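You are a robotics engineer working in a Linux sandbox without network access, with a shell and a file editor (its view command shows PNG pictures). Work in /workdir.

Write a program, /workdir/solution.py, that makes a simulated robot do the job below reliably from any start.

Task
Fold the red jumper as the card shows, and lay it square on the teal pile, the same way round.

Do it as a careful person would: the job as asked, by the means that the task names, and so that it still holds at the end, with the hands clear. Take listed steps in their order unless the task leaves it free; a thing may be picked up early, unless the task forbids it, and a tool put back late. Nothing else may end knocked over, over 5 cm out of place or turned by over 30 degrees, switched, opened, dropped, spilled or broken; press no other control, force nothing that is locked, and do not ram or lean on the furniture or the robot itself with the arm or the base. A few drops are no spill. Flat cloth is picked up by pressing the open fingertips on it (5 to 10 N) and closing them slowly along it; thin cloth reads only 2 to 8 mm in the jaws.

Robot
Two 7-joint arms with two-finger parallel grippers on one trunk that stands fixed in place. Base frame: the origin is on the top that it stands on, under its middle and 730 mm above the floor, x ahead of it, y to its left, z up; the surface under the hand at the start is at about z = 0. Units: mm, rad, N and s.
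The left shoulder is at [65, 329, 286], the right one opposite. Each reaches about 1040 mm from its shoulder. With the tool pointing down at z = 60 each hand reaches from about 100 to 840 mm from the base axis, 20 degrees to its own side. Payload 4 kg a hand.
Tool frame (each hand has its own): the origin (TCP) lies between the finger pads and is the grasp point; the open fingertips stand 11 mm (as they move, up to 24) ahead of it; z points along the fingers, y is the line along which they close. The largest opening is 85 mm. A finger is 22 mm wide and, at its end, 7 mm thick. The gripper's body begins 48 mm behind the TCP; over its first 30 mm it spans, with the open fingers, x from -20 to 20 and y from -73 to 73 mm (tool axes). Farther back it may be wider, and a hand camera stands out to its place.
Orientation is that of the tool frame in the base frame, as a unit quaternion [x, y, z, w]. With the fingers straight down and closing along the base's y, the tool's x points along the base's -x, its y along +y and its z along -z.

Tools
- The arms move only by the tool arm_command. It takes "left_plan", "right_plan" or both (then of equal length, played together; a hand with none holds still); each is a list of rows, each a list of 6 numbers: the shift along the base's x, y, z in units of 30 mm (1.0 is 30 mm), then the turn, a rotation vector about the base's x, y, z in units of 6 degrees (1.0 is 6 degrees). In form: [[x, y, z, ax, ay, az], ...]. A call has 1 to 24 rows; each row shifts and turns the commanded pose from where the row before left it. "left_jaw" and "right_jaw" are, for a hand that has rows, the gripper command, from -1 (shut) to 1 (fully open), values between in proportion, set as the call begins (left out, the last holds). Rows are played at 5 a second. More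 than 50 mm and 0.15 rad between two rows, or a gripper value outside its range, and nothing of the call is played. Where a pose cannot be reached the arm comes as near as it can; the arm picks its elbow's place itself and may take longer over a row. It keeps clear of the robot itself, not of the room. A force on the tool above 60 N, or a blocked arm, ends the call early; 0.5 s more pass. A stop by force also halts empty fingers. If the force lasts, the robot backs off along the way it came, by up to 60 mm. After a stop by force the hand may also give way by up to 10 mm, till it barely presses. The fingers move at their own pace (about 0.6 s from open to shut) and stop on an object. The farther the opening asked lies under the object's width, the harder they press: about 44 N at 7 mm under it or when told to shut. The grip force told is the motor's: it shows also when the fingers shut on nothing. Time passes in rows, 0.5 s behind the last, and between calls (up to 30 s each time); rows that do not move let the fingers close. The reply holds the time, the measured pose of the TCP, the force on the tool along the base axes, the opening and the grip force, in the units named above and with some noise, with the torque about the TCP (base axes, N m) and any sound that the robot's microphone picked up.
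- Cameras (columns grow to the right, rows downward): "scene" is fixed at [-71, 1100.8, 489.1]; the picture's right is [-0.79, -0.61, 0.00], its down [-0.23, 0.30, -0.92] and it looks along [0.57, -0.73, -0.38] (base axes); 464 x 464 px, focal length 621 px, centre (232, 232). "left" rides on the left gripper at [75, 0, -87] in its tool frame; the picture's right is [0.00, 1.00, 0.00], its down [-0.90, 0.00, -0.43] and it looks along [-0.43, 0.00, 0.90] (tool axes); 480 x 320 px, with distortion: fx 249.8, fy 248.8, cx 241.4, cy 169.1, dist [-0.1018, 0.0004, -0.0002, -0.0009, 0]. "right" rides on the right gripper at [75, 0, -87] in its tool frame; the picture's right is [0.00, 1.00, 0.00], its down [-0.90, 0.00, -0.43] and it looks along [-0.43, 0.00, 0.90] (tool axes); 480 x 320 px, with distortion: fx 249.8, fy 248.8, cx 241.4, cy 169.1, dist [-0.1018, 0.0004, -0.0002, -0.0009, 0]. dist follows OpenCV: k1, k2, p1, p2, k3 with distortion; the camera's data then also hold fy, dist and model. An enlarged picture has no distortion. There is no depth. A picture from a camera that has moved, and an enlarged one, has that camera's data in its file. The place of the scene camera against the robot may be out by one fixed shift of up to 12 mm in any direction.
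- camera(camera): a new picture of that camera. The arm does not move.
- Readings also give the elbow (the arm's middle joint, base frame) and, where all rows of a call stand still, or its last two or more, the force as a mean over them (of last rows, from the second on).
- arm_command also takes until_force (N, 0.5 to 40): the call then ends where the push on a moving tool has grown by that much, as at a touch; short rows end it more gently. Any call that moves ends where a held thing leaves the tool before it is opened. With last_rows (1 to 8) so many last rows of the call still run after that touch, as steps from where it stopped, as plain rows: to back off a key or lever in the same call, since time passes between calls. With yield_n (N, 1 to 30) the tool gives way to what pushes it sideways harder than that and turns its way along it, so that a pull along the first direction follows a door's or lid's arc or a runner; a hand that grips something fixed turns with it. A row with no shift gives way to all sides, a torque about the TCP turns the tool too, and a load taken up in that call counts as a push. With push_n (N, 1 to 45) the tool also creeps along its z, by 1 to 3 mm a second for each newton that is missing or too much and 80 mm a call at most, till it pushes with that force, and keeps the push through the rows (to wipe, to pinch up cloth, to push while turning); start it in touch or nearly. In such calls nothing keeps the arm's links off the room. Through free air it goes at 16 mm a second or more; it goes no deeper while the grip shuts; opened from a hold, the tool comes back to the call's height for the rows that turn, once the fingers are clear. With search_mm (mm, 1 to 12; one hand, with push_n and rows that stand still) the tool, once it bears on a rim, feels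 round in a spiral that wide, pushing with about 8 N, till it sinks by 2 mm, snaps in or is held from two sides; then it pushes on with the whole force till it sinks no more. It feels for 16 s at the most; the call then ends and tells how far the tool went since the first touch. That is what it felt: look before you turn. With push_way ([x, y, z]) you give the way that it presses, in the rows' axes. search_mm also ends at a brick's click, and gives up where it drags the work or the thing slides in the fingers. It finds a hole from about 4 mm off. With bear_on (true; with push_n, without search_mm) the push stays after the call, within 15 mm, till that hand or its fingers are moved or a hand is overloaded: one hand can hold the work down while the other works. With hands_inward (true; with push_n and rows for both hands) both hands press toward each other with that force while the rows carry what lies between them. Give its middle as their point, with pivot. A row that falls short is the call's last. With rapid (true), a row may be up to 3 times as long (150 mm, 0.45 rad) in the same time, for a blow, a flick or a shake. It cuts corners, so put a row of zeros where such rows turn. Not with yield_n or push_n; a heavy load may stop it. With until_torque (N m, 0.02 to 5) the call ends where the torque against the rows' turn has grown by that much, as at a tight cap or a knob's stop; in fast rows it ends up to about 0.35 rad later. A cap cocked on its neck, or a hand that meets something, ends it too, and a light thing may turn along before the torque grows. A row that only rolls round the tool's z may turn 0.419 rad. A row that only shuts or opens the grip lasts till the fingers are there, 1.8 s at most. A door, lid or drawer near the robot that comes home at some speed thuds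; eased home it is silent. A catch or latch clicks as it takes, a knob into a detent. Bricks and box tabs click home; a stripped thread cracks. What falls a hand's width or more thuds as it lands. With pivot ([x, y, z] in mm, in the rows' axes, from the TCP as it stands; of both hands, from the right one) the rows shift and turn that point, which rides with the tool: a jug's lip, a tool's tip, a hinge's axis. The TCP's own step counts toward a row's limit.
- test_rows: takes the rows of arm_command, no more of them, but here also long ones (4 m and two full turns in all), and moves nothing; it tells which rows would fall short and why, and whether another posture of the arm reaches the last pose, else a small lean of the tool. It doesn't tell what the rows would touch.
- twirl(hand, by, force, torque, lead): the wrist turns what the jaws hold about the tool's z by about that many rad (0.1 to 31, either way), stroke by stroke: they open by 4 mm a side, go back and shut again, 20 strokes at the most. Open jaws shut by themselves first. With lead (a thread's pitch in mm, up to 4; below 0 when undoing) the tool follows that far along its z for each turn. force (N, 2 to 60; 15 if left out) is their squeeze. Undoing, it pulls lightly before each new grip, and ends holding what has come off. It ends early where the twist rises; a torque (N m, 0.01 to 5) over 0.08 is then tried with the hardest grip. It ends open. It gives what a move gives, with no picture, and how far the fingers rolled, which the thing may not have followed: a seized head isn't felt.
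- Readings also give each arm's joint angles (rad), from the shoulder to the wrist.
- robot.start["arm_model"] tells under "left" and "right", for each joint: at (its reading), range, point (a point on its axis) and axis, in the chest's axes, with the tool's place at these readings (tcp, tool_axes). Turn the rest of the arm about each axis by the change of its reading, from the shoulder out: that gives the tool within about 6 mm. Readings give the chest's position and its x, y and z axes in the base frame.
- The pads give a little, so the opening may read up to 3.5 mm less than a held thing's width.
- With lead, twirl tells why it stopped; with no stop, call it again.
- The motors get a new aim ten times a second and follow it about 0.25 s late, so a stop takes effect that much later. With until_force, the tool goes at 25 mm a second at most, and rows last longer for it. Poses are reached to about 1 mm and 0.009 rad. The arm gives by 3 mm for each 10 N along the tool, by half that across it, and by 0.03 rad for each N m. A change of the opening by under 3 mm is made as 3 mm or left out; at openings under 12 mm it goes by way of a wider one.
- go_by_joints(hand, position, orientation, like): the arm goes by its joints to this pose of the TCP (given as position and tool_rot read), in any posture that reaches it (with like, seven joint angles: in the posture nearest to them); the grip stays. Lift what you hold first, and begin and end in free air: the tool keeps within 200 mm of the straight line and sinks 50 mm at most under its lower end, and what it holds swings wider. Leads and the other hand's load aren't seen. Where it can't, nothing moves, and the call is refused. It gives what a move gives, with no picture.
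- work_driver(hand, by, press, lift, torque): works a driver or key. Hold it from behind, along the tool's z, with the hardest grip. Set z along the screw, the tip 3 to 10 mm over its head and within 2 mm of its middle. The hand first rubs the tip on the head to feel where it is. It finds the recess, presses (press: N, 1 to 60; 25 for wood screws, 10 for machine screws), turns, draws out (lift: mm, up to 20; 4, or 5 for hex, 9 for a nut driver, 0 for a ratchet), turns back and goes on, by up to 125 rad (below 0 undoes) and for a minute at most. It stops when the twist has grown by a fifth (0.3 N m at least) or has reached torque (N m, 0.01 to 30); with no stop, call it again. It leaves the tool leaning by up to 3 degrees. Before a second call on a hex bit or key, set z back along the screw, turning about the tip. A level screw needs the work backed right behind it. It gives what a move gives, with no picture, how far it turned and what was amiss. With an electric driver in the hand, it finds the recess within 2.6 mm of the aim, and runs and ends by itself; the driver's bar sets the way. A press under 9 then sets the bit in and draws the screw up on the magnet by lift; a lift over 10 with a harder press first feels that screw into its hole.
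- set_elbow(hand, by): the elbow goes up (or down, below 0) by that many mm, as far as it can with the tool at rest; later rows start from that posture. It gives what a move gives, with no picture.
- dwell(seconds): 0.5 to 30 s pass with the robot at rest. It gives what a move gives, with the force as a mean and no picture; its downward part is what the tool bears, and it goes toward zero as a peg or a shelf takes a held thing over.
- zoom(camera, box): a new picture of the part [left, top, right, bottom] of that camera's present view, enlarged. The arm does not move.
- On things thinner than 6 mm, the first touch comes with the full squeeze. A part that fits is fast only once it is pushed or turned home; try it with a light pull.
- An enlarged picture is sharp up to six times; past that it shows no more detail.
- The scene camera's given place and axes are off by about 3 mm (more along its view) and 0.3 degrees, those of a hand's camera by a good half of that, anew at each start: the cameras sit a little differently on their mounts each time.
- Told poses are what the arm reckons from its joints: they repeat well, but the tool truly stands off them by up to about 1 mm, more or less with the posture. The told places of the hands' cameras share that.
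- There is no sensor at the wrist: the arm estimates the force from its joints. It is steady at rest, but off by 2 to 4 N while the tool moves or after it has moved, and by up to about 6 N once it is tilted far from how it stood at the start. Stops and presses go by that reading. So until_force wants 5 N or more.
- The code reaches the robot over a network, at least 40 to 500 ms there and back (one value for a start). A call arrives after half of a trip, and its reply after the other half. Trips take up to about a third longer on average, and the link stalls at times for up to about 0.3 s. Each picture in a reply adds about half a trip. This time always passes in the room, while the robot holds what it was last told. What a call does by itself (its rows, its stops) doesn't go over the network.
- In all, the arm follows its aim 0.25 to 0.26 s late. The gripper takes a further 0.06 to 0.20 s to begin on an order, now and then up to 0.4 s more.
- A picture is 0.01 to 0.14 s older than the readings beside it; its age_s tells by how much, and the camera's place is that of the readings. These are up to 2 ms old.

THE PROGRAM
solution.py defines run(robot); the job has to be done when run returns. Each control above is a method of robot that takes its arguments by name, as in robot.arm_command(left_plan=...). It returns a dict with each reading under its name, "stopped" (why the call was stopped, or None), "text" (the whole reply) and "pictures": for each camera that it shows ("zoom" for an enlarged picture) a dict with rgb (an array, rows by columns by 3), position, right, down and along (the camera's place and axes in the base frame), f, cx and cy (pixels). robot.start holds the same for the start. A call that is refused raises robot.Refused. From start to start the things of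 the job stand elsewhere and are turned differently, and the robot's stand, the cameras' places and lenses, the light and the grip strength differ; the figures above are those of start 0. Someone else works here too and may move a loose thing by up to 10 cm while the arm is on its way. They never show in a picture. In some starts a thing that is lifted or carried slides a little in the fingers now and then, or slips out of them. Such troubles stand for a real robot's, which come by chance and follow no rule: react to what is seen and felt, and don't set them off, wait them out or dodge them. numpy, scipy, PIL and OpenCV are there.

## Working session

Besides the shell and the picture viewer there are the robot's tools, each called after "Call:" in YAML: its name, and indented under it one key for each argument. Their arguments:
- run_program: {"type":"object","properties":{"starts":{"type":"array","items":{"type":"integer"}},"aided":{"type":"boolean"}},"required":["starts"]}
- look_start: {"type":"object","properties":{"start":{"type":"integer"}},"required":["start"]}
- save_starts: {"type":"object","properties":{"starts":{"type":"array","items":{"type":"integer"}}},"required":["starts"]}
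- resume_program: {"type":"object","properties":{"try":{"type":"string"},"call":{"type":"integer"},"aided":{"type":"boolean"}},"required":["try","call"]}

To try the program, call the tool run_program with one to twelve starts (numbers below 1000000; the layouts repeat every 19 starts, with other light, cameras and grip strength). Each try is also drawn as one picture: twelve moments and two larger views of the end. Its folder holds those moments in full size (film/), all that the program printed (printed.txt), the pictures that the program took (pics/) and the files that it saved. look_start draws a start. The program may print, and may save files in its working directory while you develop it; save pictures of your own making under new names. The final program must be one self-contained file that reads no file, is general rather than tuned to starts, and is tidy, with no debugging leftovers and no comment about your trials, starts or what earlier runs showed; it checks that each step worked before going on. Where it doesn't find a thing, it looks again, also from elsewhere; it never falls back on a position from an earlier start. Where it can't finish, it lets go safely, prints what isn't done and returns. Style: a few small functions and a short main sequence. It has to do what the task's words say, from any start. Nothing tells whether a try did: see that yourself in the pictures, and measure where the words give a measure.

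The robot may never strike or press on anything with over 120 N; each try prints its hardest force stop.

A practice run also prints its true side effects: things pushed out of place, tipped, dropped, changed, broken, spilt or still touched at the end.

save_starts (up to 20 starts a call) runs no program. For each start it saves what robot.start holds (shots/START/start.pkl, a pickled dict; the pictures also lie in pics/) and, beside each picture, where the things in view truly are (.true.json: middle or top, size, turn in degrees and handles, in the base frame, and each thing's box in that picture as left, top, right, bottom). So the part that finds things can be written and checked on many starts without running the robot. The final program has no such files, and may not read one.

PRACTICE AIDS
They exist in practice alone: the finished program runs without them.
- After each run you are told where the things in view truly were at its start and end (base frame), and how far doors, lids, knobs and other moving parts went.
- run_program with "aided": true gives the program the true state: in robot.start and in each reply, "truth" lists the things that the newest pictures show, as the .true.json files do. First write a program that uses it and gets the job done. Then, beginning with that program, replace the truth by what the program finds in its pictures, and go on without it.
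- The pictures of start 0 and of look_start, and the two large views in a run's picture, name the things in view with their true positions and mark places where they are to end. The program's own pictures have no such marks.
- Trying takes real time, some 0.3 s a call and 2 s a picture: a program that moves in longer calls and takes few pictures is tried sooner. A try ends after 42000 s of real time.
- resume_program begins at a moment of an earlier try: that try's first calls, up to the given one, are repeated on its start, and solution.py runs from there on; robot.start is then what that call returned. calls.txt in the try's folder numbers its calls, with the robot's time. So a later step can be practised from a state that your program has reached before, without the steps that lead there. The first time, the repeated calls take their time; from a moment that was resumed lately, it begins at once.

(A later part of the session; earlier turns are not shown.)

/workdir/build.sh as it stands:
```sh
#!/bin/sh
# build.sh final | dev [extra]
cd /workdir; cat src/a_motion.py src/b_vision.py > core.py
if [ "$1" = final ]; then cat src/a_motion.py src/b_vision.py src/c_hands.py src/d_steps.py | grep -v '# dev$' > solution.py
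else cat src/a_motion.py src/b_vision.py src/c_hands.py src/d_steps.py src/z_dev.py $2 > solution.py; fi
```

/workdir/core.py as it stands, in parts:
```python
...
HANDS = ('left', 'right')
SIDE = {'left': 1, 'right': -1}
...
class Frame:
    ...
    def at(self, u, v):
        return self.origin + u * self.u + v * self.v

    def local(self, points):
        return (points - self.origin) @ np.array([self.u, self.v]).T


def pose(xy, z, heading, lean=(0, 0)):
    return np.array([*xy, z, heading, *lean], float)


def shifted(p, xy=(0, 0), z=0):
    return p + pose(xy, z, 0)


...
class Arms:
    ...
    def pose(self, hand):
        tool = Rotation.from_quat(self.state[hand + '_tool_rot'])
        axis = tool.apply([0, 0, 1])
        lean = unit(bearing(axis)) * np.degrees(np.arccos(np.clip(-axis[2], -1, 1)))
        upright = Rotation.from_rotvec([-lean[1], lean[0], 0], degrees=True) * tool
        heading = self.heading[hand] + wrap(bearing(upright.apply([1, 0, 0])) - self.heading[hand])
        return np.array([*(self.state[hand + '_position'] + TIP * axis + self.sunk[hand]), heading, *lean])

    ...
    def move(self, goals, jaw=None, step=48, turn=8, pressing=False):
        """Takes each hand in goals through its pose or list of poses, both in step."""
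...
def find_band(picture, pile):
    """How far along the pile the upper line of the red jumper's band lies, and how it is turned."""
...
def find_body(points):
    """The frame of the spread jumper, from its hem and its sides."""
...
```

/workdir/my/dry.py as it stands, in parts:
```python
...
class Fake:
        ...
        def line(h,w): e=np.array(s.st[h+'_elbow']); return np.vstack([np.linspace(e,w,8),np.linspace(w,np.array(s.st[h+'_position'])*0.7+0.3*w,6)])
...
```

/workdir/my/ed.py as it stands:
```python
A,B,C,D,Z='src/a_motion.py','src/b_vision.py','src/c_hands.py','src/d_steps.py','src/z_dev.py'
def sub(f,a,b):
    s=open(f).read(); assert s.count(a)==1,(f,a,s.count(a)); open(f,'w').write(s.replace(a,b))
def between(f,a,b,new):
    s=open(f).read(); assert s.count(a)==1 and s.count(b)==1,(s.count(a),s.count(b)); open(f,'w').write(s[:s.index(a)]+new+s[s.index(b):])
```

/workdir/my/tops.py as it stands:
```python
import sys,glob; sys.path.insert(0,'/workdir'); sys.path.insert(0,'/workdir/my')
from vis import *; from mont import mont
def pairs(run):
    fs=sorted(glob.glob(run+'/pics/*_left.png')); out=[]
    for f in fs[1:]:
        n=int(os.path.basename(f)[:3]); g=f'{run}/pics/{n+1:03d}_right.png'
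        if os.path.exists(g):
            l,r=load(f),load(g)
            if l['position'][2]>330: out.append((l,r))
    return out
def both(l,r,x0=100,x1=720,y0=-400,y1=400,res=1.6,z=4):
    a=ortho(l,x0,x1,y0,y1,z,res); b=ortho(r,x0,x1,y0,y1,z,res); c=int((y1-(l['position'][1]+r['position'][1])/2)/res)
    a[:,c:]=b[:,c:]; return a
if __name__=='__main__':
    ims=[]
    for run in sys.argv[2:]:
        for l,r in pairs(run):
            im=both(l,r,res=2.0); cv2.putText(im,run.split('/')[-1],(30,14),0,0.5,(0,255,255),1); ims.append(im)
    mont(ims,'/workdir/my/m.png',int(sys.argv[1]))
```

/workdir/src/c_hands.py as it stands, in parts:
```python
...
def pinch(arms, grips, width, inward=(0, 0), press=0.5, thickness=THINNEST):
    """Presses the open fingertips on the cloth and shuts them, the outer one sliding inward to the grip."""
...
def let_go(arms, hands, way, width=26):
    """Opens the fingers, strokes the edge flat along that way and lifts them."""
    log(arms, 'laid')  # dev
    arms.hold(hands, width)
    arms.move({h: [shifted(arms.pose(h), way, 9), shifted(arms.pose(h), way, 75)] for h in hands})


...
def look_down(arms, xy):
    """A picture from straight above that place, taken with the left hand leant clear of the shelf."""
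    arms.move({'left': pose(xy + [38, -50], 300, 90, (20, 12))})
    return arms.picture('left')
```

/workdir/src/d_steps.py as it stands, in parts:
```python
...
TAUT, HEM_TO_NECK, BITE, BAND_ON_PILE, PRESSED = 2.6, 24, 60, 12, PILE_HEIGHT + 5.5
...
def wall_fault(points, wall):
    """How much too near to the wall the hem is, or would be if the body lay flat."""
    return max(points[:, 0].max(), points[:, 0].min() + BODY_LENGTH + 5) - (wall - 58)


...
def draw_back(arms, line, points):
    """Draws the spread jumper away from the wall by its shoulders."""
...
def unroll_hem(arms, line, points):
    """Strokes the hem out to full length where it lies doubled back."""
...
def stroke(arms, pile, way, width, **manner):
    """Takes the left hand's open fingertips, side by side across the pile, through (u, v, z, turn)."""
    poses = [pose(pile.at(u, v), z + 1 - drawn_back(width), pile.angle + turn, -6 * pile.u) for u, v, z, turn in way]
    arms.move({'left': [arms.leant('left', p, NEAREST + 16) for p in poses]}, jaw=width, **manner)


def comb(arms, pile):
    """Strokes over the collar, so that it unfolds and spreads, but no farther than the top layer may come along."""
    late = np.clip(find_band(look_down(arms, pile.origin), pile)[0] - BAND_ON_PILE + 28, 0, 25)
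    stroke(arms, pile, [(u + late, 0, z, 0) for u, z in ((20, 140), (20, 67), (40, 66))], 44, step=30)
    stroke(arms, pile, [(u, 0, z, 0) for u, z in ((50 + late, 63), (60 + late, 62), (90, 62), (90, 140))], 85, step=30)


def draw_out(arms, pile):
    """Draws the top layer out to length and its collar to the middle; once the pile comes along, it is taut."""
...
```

```bash
cd /workdir && cat > /tmp/e.py <<'E'
import sys; sys.path.insert(0,'my')
from ed import *
between(D,"def comb(","def draw_out(",'''def comb(arms, pile):
    """Strokes over the collar, so that it unfolds and spreads; the less the top layer may come along, the shorter."""
    part = np.clip((BAND_ON_PILE - find_band(look_down(arms, pile.origin), pile)[0]) / 36, 0.3, 1)
    stroke(arms, pile, [(90 - part * back, 0, z, 0) for back, z in ((70, 140), (70, 67), (50, 66))], 44, step=30)
    stroke(arms, pile, [(90 - part * back, 0, z, 0) for back, z in ((40, 63), (30, 62), (0, 62), (0, 140))], 85, step=30)


''')
between(D,"def draw_back(","def unroll_hem(",'''def draw_back(arms, line, points):
    """Draws the spread jumper by its shoulders away from the wall, and toward the line if it is far off."""
    body, by = find_body(points + line.origin), wall_fault(points, arms.wall) + 16
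    neck, off = body.local(points + line.origin)[:, 0].min(), line.local(body.origin)[1]
    way = -by * body.u - np.clip(off - np.clip(off, -25, 25), -0.7 * by, 0.7 * by) * body.v
    grips = {h: pose(body.at(neck + 48, 88 * k), 0, body.angle + 90 * k, 6 * body.u - 6 * k * body.v) for h, k in SIDE.items()}
    arms.move({h: shifted(g, z=130) for h, g in grips.items()})
    pinch(arms, grips, 34, body.u)
    arms.move({h: [shifted(g, way / 2, 16), shifted(g, way, 8) + pose((0, 0), 0, 0, 10 * body.u)]
               for h, g in grips.items()}, step=25)
    let_go(arms, HANDS, -30 * body.u)


''')
E
python3 /tmp/e.py; ./build.sh final; (Q=1 START=0 python3 my/dry.py 13 > /tmp/a.txt 2>&1 & Q=1 WAVE=1 DX=-8 START=0 python3 my/dry.py 7 > /tmp/b.txt 2>&1; wait); cat /tmp/a.txt /tmp/b.txt | grep -v KIN
```

```text
===== 13
rows 726
===== 7
rows 811
```

Call:
run_program:
  starts: [1565,1584,1603,1622,1641,1532,1533,1534,1535,1536,1537,1538]

```text
start 1565: the program ran to its end; ended at 841 s after 416 calls; force stops 0; side effects: none; picture: runs/042_start1565/film.png
truly, at the start (base frame, mm): red jumper middle [355.0, 73.0, 24.0], its own corners (two of the hem, then the upper outer ends) [[355.0, 170.0, 5.0], [455.0, -1.0, 3.0], [386.0, 34.0, 9.0], [302.0, 60.0, 3.0]], the middle of its top edge [417.0, 105.0, 1.0], 20% lying open; folding card middle [459.0, 474.0, 133.0], turned -92.0 degrees; folded teal jumper middle [186.0, 491.0, 38.0], turned -83.0 degrees; folded teal jumper middle [189.0, 504.0, 13.0], turned -85.0 degrees
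truly, at the end (base frame, mm): red jumper middle [154.0, 497.0, 69.0], its own corners (two of the hem, then the upper outer ends) [[128.0, 434.0, 77.0], [122.0, 493.0, 71.0], [225.0, 473.0, 52.0], [211.0, 530.0, 67.0]], the middle of its top edge [268.0, 508.0, 53.0], 22% lying open; folded teal jumper middle [187.0, 491.0, 38.0], turned -83.0 degrees; folded teal jumper middle [189.0, 504.0, 13.0], turned -85.0 degrees; folding card middle [459.0, 474.0, 133.0], turned -92.0 degrees

start 1584: the program ran to its end; ended at 739 s after 348 calls; force stops 0; side effects: none; picture: runs/042_start1584/film.png
truly, at the start (base frame, mm): red jumper middle [355.0, 73.0, 24.0], its own corners (two of the hem, then the upper outer ends) [[355.0, 171.0, 5.0], [455.0, -1.0, 3.0], [386.0, 34.0, 9.0], [302.0, 60.0, 3.0]], the middle of its top edge [417.0, 106.0, 1.0], 20% lying open; folding card middle [459.0, 474.0, 133.0], turned -92.0 degrees; folded teal jumper middle [186.0, 491.0, 38.0], turned -83.0 degrees; folded teal jumper middle [189.0, 505.0, 13.0], turned -85.0 degrees
truly, at the end (base frame, mm): red jumper middle [163.0, 486.0, 67.0], its own corners (two of the hem, then the upper outer ends) [[149.0, 427.0, 65.0], [128.0, 484.0, 68.0], [220.0, 471.0, 63.0], [215.0, 512.0, 60.0]], the middle of its top edge [286.0, 506.0, 45.0], 23% lying open; folded teal jumper middle [186.0, 491.0, 38.0], turned -83.0 degrees; folded teal jumper middle [189.0, 505.0, 13.0], turned -85.0 degrees; folding card middle [460.0, 474.0, 133.0], turned -92.0 degrees

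start 1603: the program ran to its end; ended at 688 s after 341 calls; force stops 0; side effects: none; picture: runs/042_start1603/film.png
truly, at the start (base frame, mm): red jumper middle [355.0, 73.0, 24.0], its own corners (two of the hem, then the upper outer ends) [[355.0, 171.0, 5.0], [455.0, -1.0, 3.0], [386.0, 34.0, 9.0], [302.0, 60.0, 3.0]], the middle of its top edge [417.0, 106.0, 1.0], 20% lying open; folding card middle [459.0, 474.0, 133.0], turned -92.0 degrees; folded teal jumper middle [186.0, 491.0, 38.0], turned -83.0 degrees; folded teal jumper middle [189.0, 505.0, 13.0], turned -85.0 degrees
truly, at the end (base frame, mm): red jumper middle [136.0, 507.0, 64.0], its own corners (two of the hem, then the upper outer ends) [[132.0, 452.0, 67.0], [128.0, 498.0, 71.0], [227.0, 469.0, 53.0], [207.0, 553.0, 55.0]], the middle of its top edge [265.0, 514.0, 53.0], 25% lying open; folded teal jumper middle [186.0, 491.0, 38.0], turned -83.0 degrees; folded teal jumper middle [189.0, 505.0, 13.0], turned -85.0 degrees; folding card middle [459.0, 474.0, 133.0], turned -92.0 degrees; loom project board middle [340.0, 255.0, -197.0], turned -90.0 degrees

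start 1622: the program ran to its end; ended at 613 s after 318 calls; force stops 0; side effects: none; picture: runs/042_start1622/film.png
truly, at the start (base frame, mm): red jumper middle [355.0, 73.0, 24.0], its own corners (two of the hem, then the upper outer ends) [[355.0, 170.0, 5.0], [455.0, -1.0, 3.0], [386.0, 34.0, 9.0], [302.0, 60.0, 3.0]], the middle of its top edge [417.0, 105.0, 1.0], 20% lying open; folding card middle [459.0, 474.0, 133.0], turned -92.0 degrees; folded teal jumper middle [186.0, 491.0, 38.0], turned -83.0 degrees; folded teal jumper middle [189.0, 504.0, 13.0], turned -85.0 degrees
truly, at the end (base frame, mm): red jumper middle [153.0, 492.0, 65.0], its own corners (two of the hem, then the upper outer ends) [[114.0, 458.0, 69.0], [141.0, 492.0, 67.0], [216.0, 463.0, 56.0], [198.0, 542.0, 60.0]], the middle of its top edge [279.0, 502.0, 53.0], 25% lying open; folded teal jumper middle [187.0, 491.0, 38.0], turned -83.0 degrees; folded teal jumper middle [189.0, 504.0, 13.0], turned -85.0 degrees; folding card middle [459.0, 474.0, 133.0], turned -92.0 degrees

start 1641: the program ran to its end; ended at 732 s after 343 calls; force stops 0; side effects: none; picture: runs/042_start1641/film.png
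truly, at the start (base frame, mm): red jumper middle [355.0, 73.0, 24.0], its own corners (two of the hem, then the upper outer ends) [[355.0, 171.0, 5.0], [455.0, -1.0, 3.0], [386.0, 34.0, 9.0], [302.0, 60.0, 3.0]], the middle of its top edge [417.0, 106.0, 1.0], 20% lying open; folding card middle [459.0, 474.0, 133.0], turned -92.0 degrees; folded teal jumper middle [186.0, 491.0, 38.0], turned -83.0 degrees; folded teal jumper middle [189.0, 505.0, 13.0], turned -85.0 degrees
truly, at the end (base frame, mm): red jumper middle [149.0, 492.0, 65.0], its own corners (two of the hem, then the upper outer ends) [[117.0, 438.0, 70.0], [111.0, 489.0, 66.0], [225.0, 456.0, 58.0], [208.0, 551.0, 63.0]], the middle of its top edge [268.0, 511.0, 53.0], 24% lying open; folded teal jumper middle [186.0, 491.0, 38.0], turned -83.0 degrees; folded teal jumper middle [189.0, 505.0, 13.0], turned -85.0 degrees; folding card middle [459.0, 474.0, 133.0], turned -92.0 degrees

start 1532: the program ran to its end; ended at 358 s after 170 calls; force stops 0; side effects: none; picture: runs/042_start1532/film.png
truly, at the start (base frame, mm): red jumper middle [394.0, -89.0, 24.0], its own corners (two of the hem, then the upper outer ends) [[406.0, 8.0, 5.0], [483.0, -174.0, 3.0], [419.0, -131.0, 9.0], [339.0, -95.0, 3.0]], the middle of its top edge [459.0, -64.0, 1.0], 20% lying open; folding card middle [555.0, 345.0, 133.0], turned -90.0 degrees; folded teal jumper middle [272.0, 388.0, 38.0], turned -111.0 degrees
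truly, at the end (base frame, mm): red jumper middle [249.0, 395.0, 66.0], its own corners (two of the hem, then the upper outer ends) [[192.0, 387.0, 66.0], [227.0, 393.0, 69.0], [293.0, 351.0, 57.0], [323.0, 425.0, 66.0]], the middle of its top edge [354.0, 358.0, 54.0], 22% lying open; folded teal jumper middle [272.0, 388.0, 38.0], turned -111.0 degrees; folded teal jumper middle [276.0, 392.0, 13.0], turned -114.0 degrees; folding card middle [555.0, 345.0, 133.0], turned -90.0 degrees

start 1533: the program ran to its end; ended at 352 s after 181 calls; force stops 0; side effects: none; picture: runs/042_start1533/film.png
truly, at the start (base frame, mm): red jumper middle [481.0, 312.0, 24.0], its own corners (two of the hem, then the upper outer ends) [[479.0, 409.0, 5.0], [582.0, 241.0, 3.0], [512.0, 274.0, 9.0], [428.0, 298.0, 3.0]], the middle of its top edge [542.0, 346.0, 1.0], 20% lying open; folded teal jumper middle [328.0, 644.0, 38.0], turned -90.0 degrees; folding card middle [606.0, 684.0, 133.0], turned -88.0 degrees; folded teal jumper middle [335.0, 652.0, 13.0], turned -93.0 degrees
truly, at the end (base frame, mm): red jumper middle [305.0, 650.0, 65.0], its own corners (two of the hem, then the upper outer ends) [[260.0, 618.0, 73.0], [296.0, 651.0, 71.0], [360.0, 629.0, 56.0], [356.0, 677.0, 65.0]], the middle of its top edge [413.0, 645.0, 56.0], 22% lying open; folded teal jumper middle [328.0, 644.0, 38.0], turned -90.0 degrees; folded teal jumper middle [335.0, 652.0, 13.0], turned -93.0 degrees; folding card middle [606.0, 684.0, 133.0], turned -88.0 degrees

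start 1534: the program ran to its end; ended at 399 s after 197 calls; force stops 0; side effects: none; picture: runs/042_start1534/film.png
truly, at the start (base frame, mm): red jumper middle [441.0, 191.0, 24.0], its own corners (two of the hem, then the upper outer ends) [[473.0, 283.0, 5.0], [511.0, 89.0, 3.0], [457.0, 144.0, 9.0], [387.0, 196.0, 3.0]], the middle of its top edge [510.0, 201.0, 1.0], 20% lying open; folding card middle [561.0, 670.0, 133.0], turned -88.0 degrees; folded teal jumper middle [278.0, 641.0, 38.0], turned -123.0 degrees; folded teal jumper middle [285.0, 643.0, 13.0], turned -125.0 degrees
truly, at the end (base frame, mm): red jumper middle [265.0, 653.0, 66.0], its own corners (two of the hem, then the upper outer ends) [[225.0, 655.0, 70.0], [242.0, 659.0, 67.0], [310.0, 586.0, 61.0], [329.0, 666.0, 70.0]], the middle of its top edge [357.0, 585.0, 46.0], 22% lying open; folded teal jumper middle [278.0, 641.0, 38.0], turned -123.0 degrees; folded teal jumper middle [285.0, 643.0, 13.0], turned -125.0 degrees; folding card middle [561.0, 670.0, 133.0], turned -88.0 degrees

start 1535: the program ran to its end; ended at 336 s after 155 calls; force stops 0; side effects: none; picture: runs/042_start1535/film.png
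truly, at the start (base frame, mm): red jumper middle [530.0, -53.0, 24.0], its own corners (two of the hem, then the upper outer ends) [[553.0, 42.0, 5.0], [610.0, -147.0, 3.0], [550.0, -98.0, 9.0], [475.0, -53.0, 3.0]], the middle of its top edge [598.0, -35.0, 1.0], 20% lying open; folded teal jumper middle [320.0, 397.0, 38.0], turned -109.0 degrees; folded teal jumper middle [324.0, 402.0, 13.0], turned -112.0 degrees; folding card middle [606.0, 445.0, 133.0], turned -93.0 degrees
truly, at the end (base frame, mm): red jumper middle [299.0, 413.0, 66.0], its own corners (two of the hem, then the upper outer ends) [[251.0, 408.0, 71.0], [275.0, 425.0, 70.0], [336.0, 368.0, 61.0], [354.0, 419.0, 62.0]], the middle of its top edge [396.0, 379.0, 56.0], 22% lying open; folded teal jumper middle [320.0, 397.0, 38.0], turned -109.0 degrees; folded teal jumper middle [324.0, 402.0, 13.0], turned -112.0 degrees; folding card middle [606.0, 445.0, 133.0], turned -93.0 degrees

start 1536: the program ran to its end; ended at 317 s after 152 calls; force stops 0; side effects: none; picture: runs/042_start1536/film.png
truly, at the start (base frame, mm): red jumper middle [496.0, 22.0, 24.0], its own corners (two of the hem, then the upper outer ends) [[505.0, 119.0, 5.0], [588.0, -60.0, 3.0], [522.0, -19.0, 9.0], [442.0, 15.0, 3.0]], the middle of its top edge [560.0, 49.0, 1.0], 20% lying open; folding card middle [605.0, 427.0, 133.0], turned -89.0 degrees; folded teal jumper middle [323.0, 444.0, 38.0], turned -90.0 degrees
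truly, at the end (base frame, mm): red jumper middle [317.0, 459.0, 67.0], its own corners (two of the hem, then the upper outer ends) [[276.0, 441.0, 69.0], [309.0, 455.0, 72.0], [377.0, 440.0, 66.0], [376.0, 497.0, 63.0]], the middle of its top edge [416.0, 443.0, 58.0], 21% lying open; folded teal jumper middle [357.0, 458.0, 38.0], turned -88.0 degrees; folded teal jumper middle [361.0, 466.0, 13.0], turned -90.0 degrees; folding card middle [605.0, 427.0, 133.0], turned -89.0 degrees
The jumper is not folded onto the pile: it does not lie square on the pile

start 1537: the program ran to its end; ended at 375 s after 178 calls; force stops 0; side effects: none; picture: runs/042_start1537/film.png
truly, at the start (base frame, mm): red jumper middle [502.0, 233.0, 24.0], its own corners (two of the hem, then the upper outer ends) [[504.0, 331.0, 5.0], [601.0, 158.0, 3.0], [532.0, 194.0, 9.0], [449.0, 221.0, 3.0]], the middle of its top edge [564.0, 265.0, 1.0], 20% lying open; folding card middle [609.0, 620.0, 133.0], turned -90.0 degrees; folded teal jumper middle [328.0, 685.0, 38.0], turned -115.0 degrees; folded teal jumper middle [332.0, 688.0, 13.0], turned -118.0 degrees
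truly, at the end (base frame, mm): red jumper middle [309.0, 692.0, 66.0], its own corners (two of the hem, then the upper outer ends) [[249.0, 659.0, 66.0], [287.0, 730.0, 67.0], [354.0, 634.0, 65.0], [370.0, 693.0, 68.0]], the middle of its top edge [410.0, 650.0, 53.0], 22% lying open; folded teal jumper middle [328.0, 684.0, 38.0], turned -115.0 degrees; folded teal jumper middle [332.0, 688.0, 13.0], turned -118.0 degrees; folding card middle [609.0, 620.0, 133.0], turned -90.0 degrees

start 1538: the program ran to its end; ended at 357 s after 176 calls; force stops 0; side effects: none; picture: runs/042_start1538/film.png
truly, at the start (base frame, mm): red jumper middle [409.0, 68.0, 24.0], its own corners (two of the hem, then the upper outer ends) [[436.0, 162.0, 5.0], [484.0, -30.0, 3.0], [427.0, 22.0, 9.0], [355.0, 71.0, 3.0]], the middle of its top edge [478.0, 82.0, 1.0], 20% lying open; folded teal jumper middle [285.0, 396.0, 38.0], turned -97.0 degrees; folded teal jumper middle [293.0, 403.0, 13.0], turned -100.0 degrees
truly, at the end (base frame, mm): red jumper middle [268.0, 397.0, 67.0], its own corners (two of the hem, then the upper outer ends) [[255.0, 361.0, 74.0], [263.0, 426.0, 73.0], [315.0, 325.0, 69.0], [323.0, 469.0, 52.0]], the middle of its top edge [371.0, 391.0, 56.0], 21% lying open; folded teal jumper middle [295.0, 393.0, 38.0], turned -100.0 degrees; folded teal jumper middle [301.0, 399.0, 13.0], turned -102.0 degrees; folding card middle [563.0, 459.0, 133.0], turned -89.0 degrees
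```

```bash
cd /workdir; cp solution.py old/solution042.py; [ -d old/src042 ] || cp -r src old/src042; grep -q "^1565" my/ends.txt || cat >> my/ends.txt <<'E'
1565 268 508 53 187 491 -83
1584 286 506 45 186 491 -83
1603 265 514 53 186 491 -83
1622 279 502 53 187 491 -83
1641 268 511 53 186 491 -83
1532 354 358 54 272 388 -111
1533 413 645 56 328 644 -90
1534 357 585 46 278 641 -123
1535 396 379 56 320 397 -109
1536 416 443 58 357 458 -88
1537 410 650 53 328 684 -115
1538 371 391 56 295 393 -100
E
python3 my/judge.py 4 042 ""; cp my/m.png my/m2.png; RES=1.15 python3 my/judge.py 6 042 "1536 1538" -6 -5 -4 -3 -2 -1
```

```text
1532 L12 204 edges [-86, 81, -82, 82] box [-88. -91.] [87. 85.] neck [87.  1.] 54.0 band [5. 3.]
1533 L13 216 edges [-89, 79, -71, 91] box [-88. -74.] [84. 96.] neck [85.  1.] 56.0 band [3. 0.]
1534 L14 234 edges [-83, 85, -81, 81] box [-83. -82.] [91. 94.] neck [97. -4.] 46.0 band [14.  6.]
1535 L15 187 edges [-86, 76, -77, 91] box [-86. -83.] [ 80. 102.] neck [78.  8.] 56.0 band [-0.  1.]
1536 L16 182 edges [-103, 59, -74, 83] box [-104.  -77.] [63. 94.] neck [ 58. -17.] 58.0 band [-24.   0.]
1537 L17 213 edges [-85, 81, -85, 82] box [-85. -88.] [88. 86.] neck [89.  4.] 53.0 band [6. 1.]
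1538 L18 209 edges [-90, 73, -78, 90] box [-93. -84.] [78. 92.] neck [75. 11.] 56.0 band [0. 3.]
1565 L7 465 edges [-88, 79, -70, 93] box [-91. -75.] [ 88. 103.] neck [82.  7.] 53.0 band [ 6. -4.]
1584 L7 395 edges [-87, 93, -81, 81] box [-88. -96.] [99. 84.] neck [101.   3.] 45.0 band [16.  4.]
1603 L7 388 edges [-108, 75, -70, 104] box [-115.  -88.] [ 78. 118.] neck [81. 13.] 53.0 band [-6.  2.]
1622 L7 362 edges [-96, 83, -88, 90] box [-99. -98.] [92. 97.] neck [93. -0.] 53.0 band [6. 6.]
1641 L7 391 edges [-96, 79, -86, 94] box [-99. -95.] [86. 97.] neck [84. 10.] 53.0 band [-0.  7.]
1536 L16 136 edges None box [ -80. -522.] [  84. -368.] neck [ 58. -17.] 58.0 band None
1536 L16 142 edges None box [357. -12.] [427. 166.] neck [ 58. -17.] 58.0 band None
1536 L16 163 edges [-134, 28, -87, 71] box [-135.  -92.] [31. 85.] neck [ 58. -17.] 58.0 band [-57.  -3.]
1536 L16 168 edges [-134, 26, -87, 71] box [-135.  -92.] [29. 85.] neck [ 58. -17.] 58.0 band [-56.  -4.]
1536 L16 173 edges [-98, 60, -75, 85] box [-100.  -79.] [71. 95.] neck [ 58. -17.] 58.0 band [-17.   2.]
1536 L16 182 edges [-103, 59, -74, 83] box [-104.  -77.] [63. 94.] neck [ 58. -17.] 58.0 band [-24.   0.]
1538 L18 165 edges None box [  47. -476.] [ 217. -315.] neck [75. 11.] 56.0 band None
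1538 L18 170 edges None box [322. 201.] [446. 323.] neck [75. 11.] 56.0 band None
1538 L18 191 edges [-105, 57, -73, 84] box [-111.  -91.] [57. 92.] neck [75. 11.] 56.0 band [-23.   7.]
1538 L18 195 edges [-105, 56, -75, 86] box [-110.  -91.] [62. 93.] neck [75. 11.] 56.0 band [-21.   8.]
1538 L18 201 edges [-87, 75, -79, 88] box [-90. -90.] [80. 93.] neck [75. 11.] 56.0 band [2. 2.]
1538 L18 209 edges [-90, 73, -78, 90] box [-93. -84.] [78. 92.] neck [75. 11.] 56.0 band [0. 3.]
```

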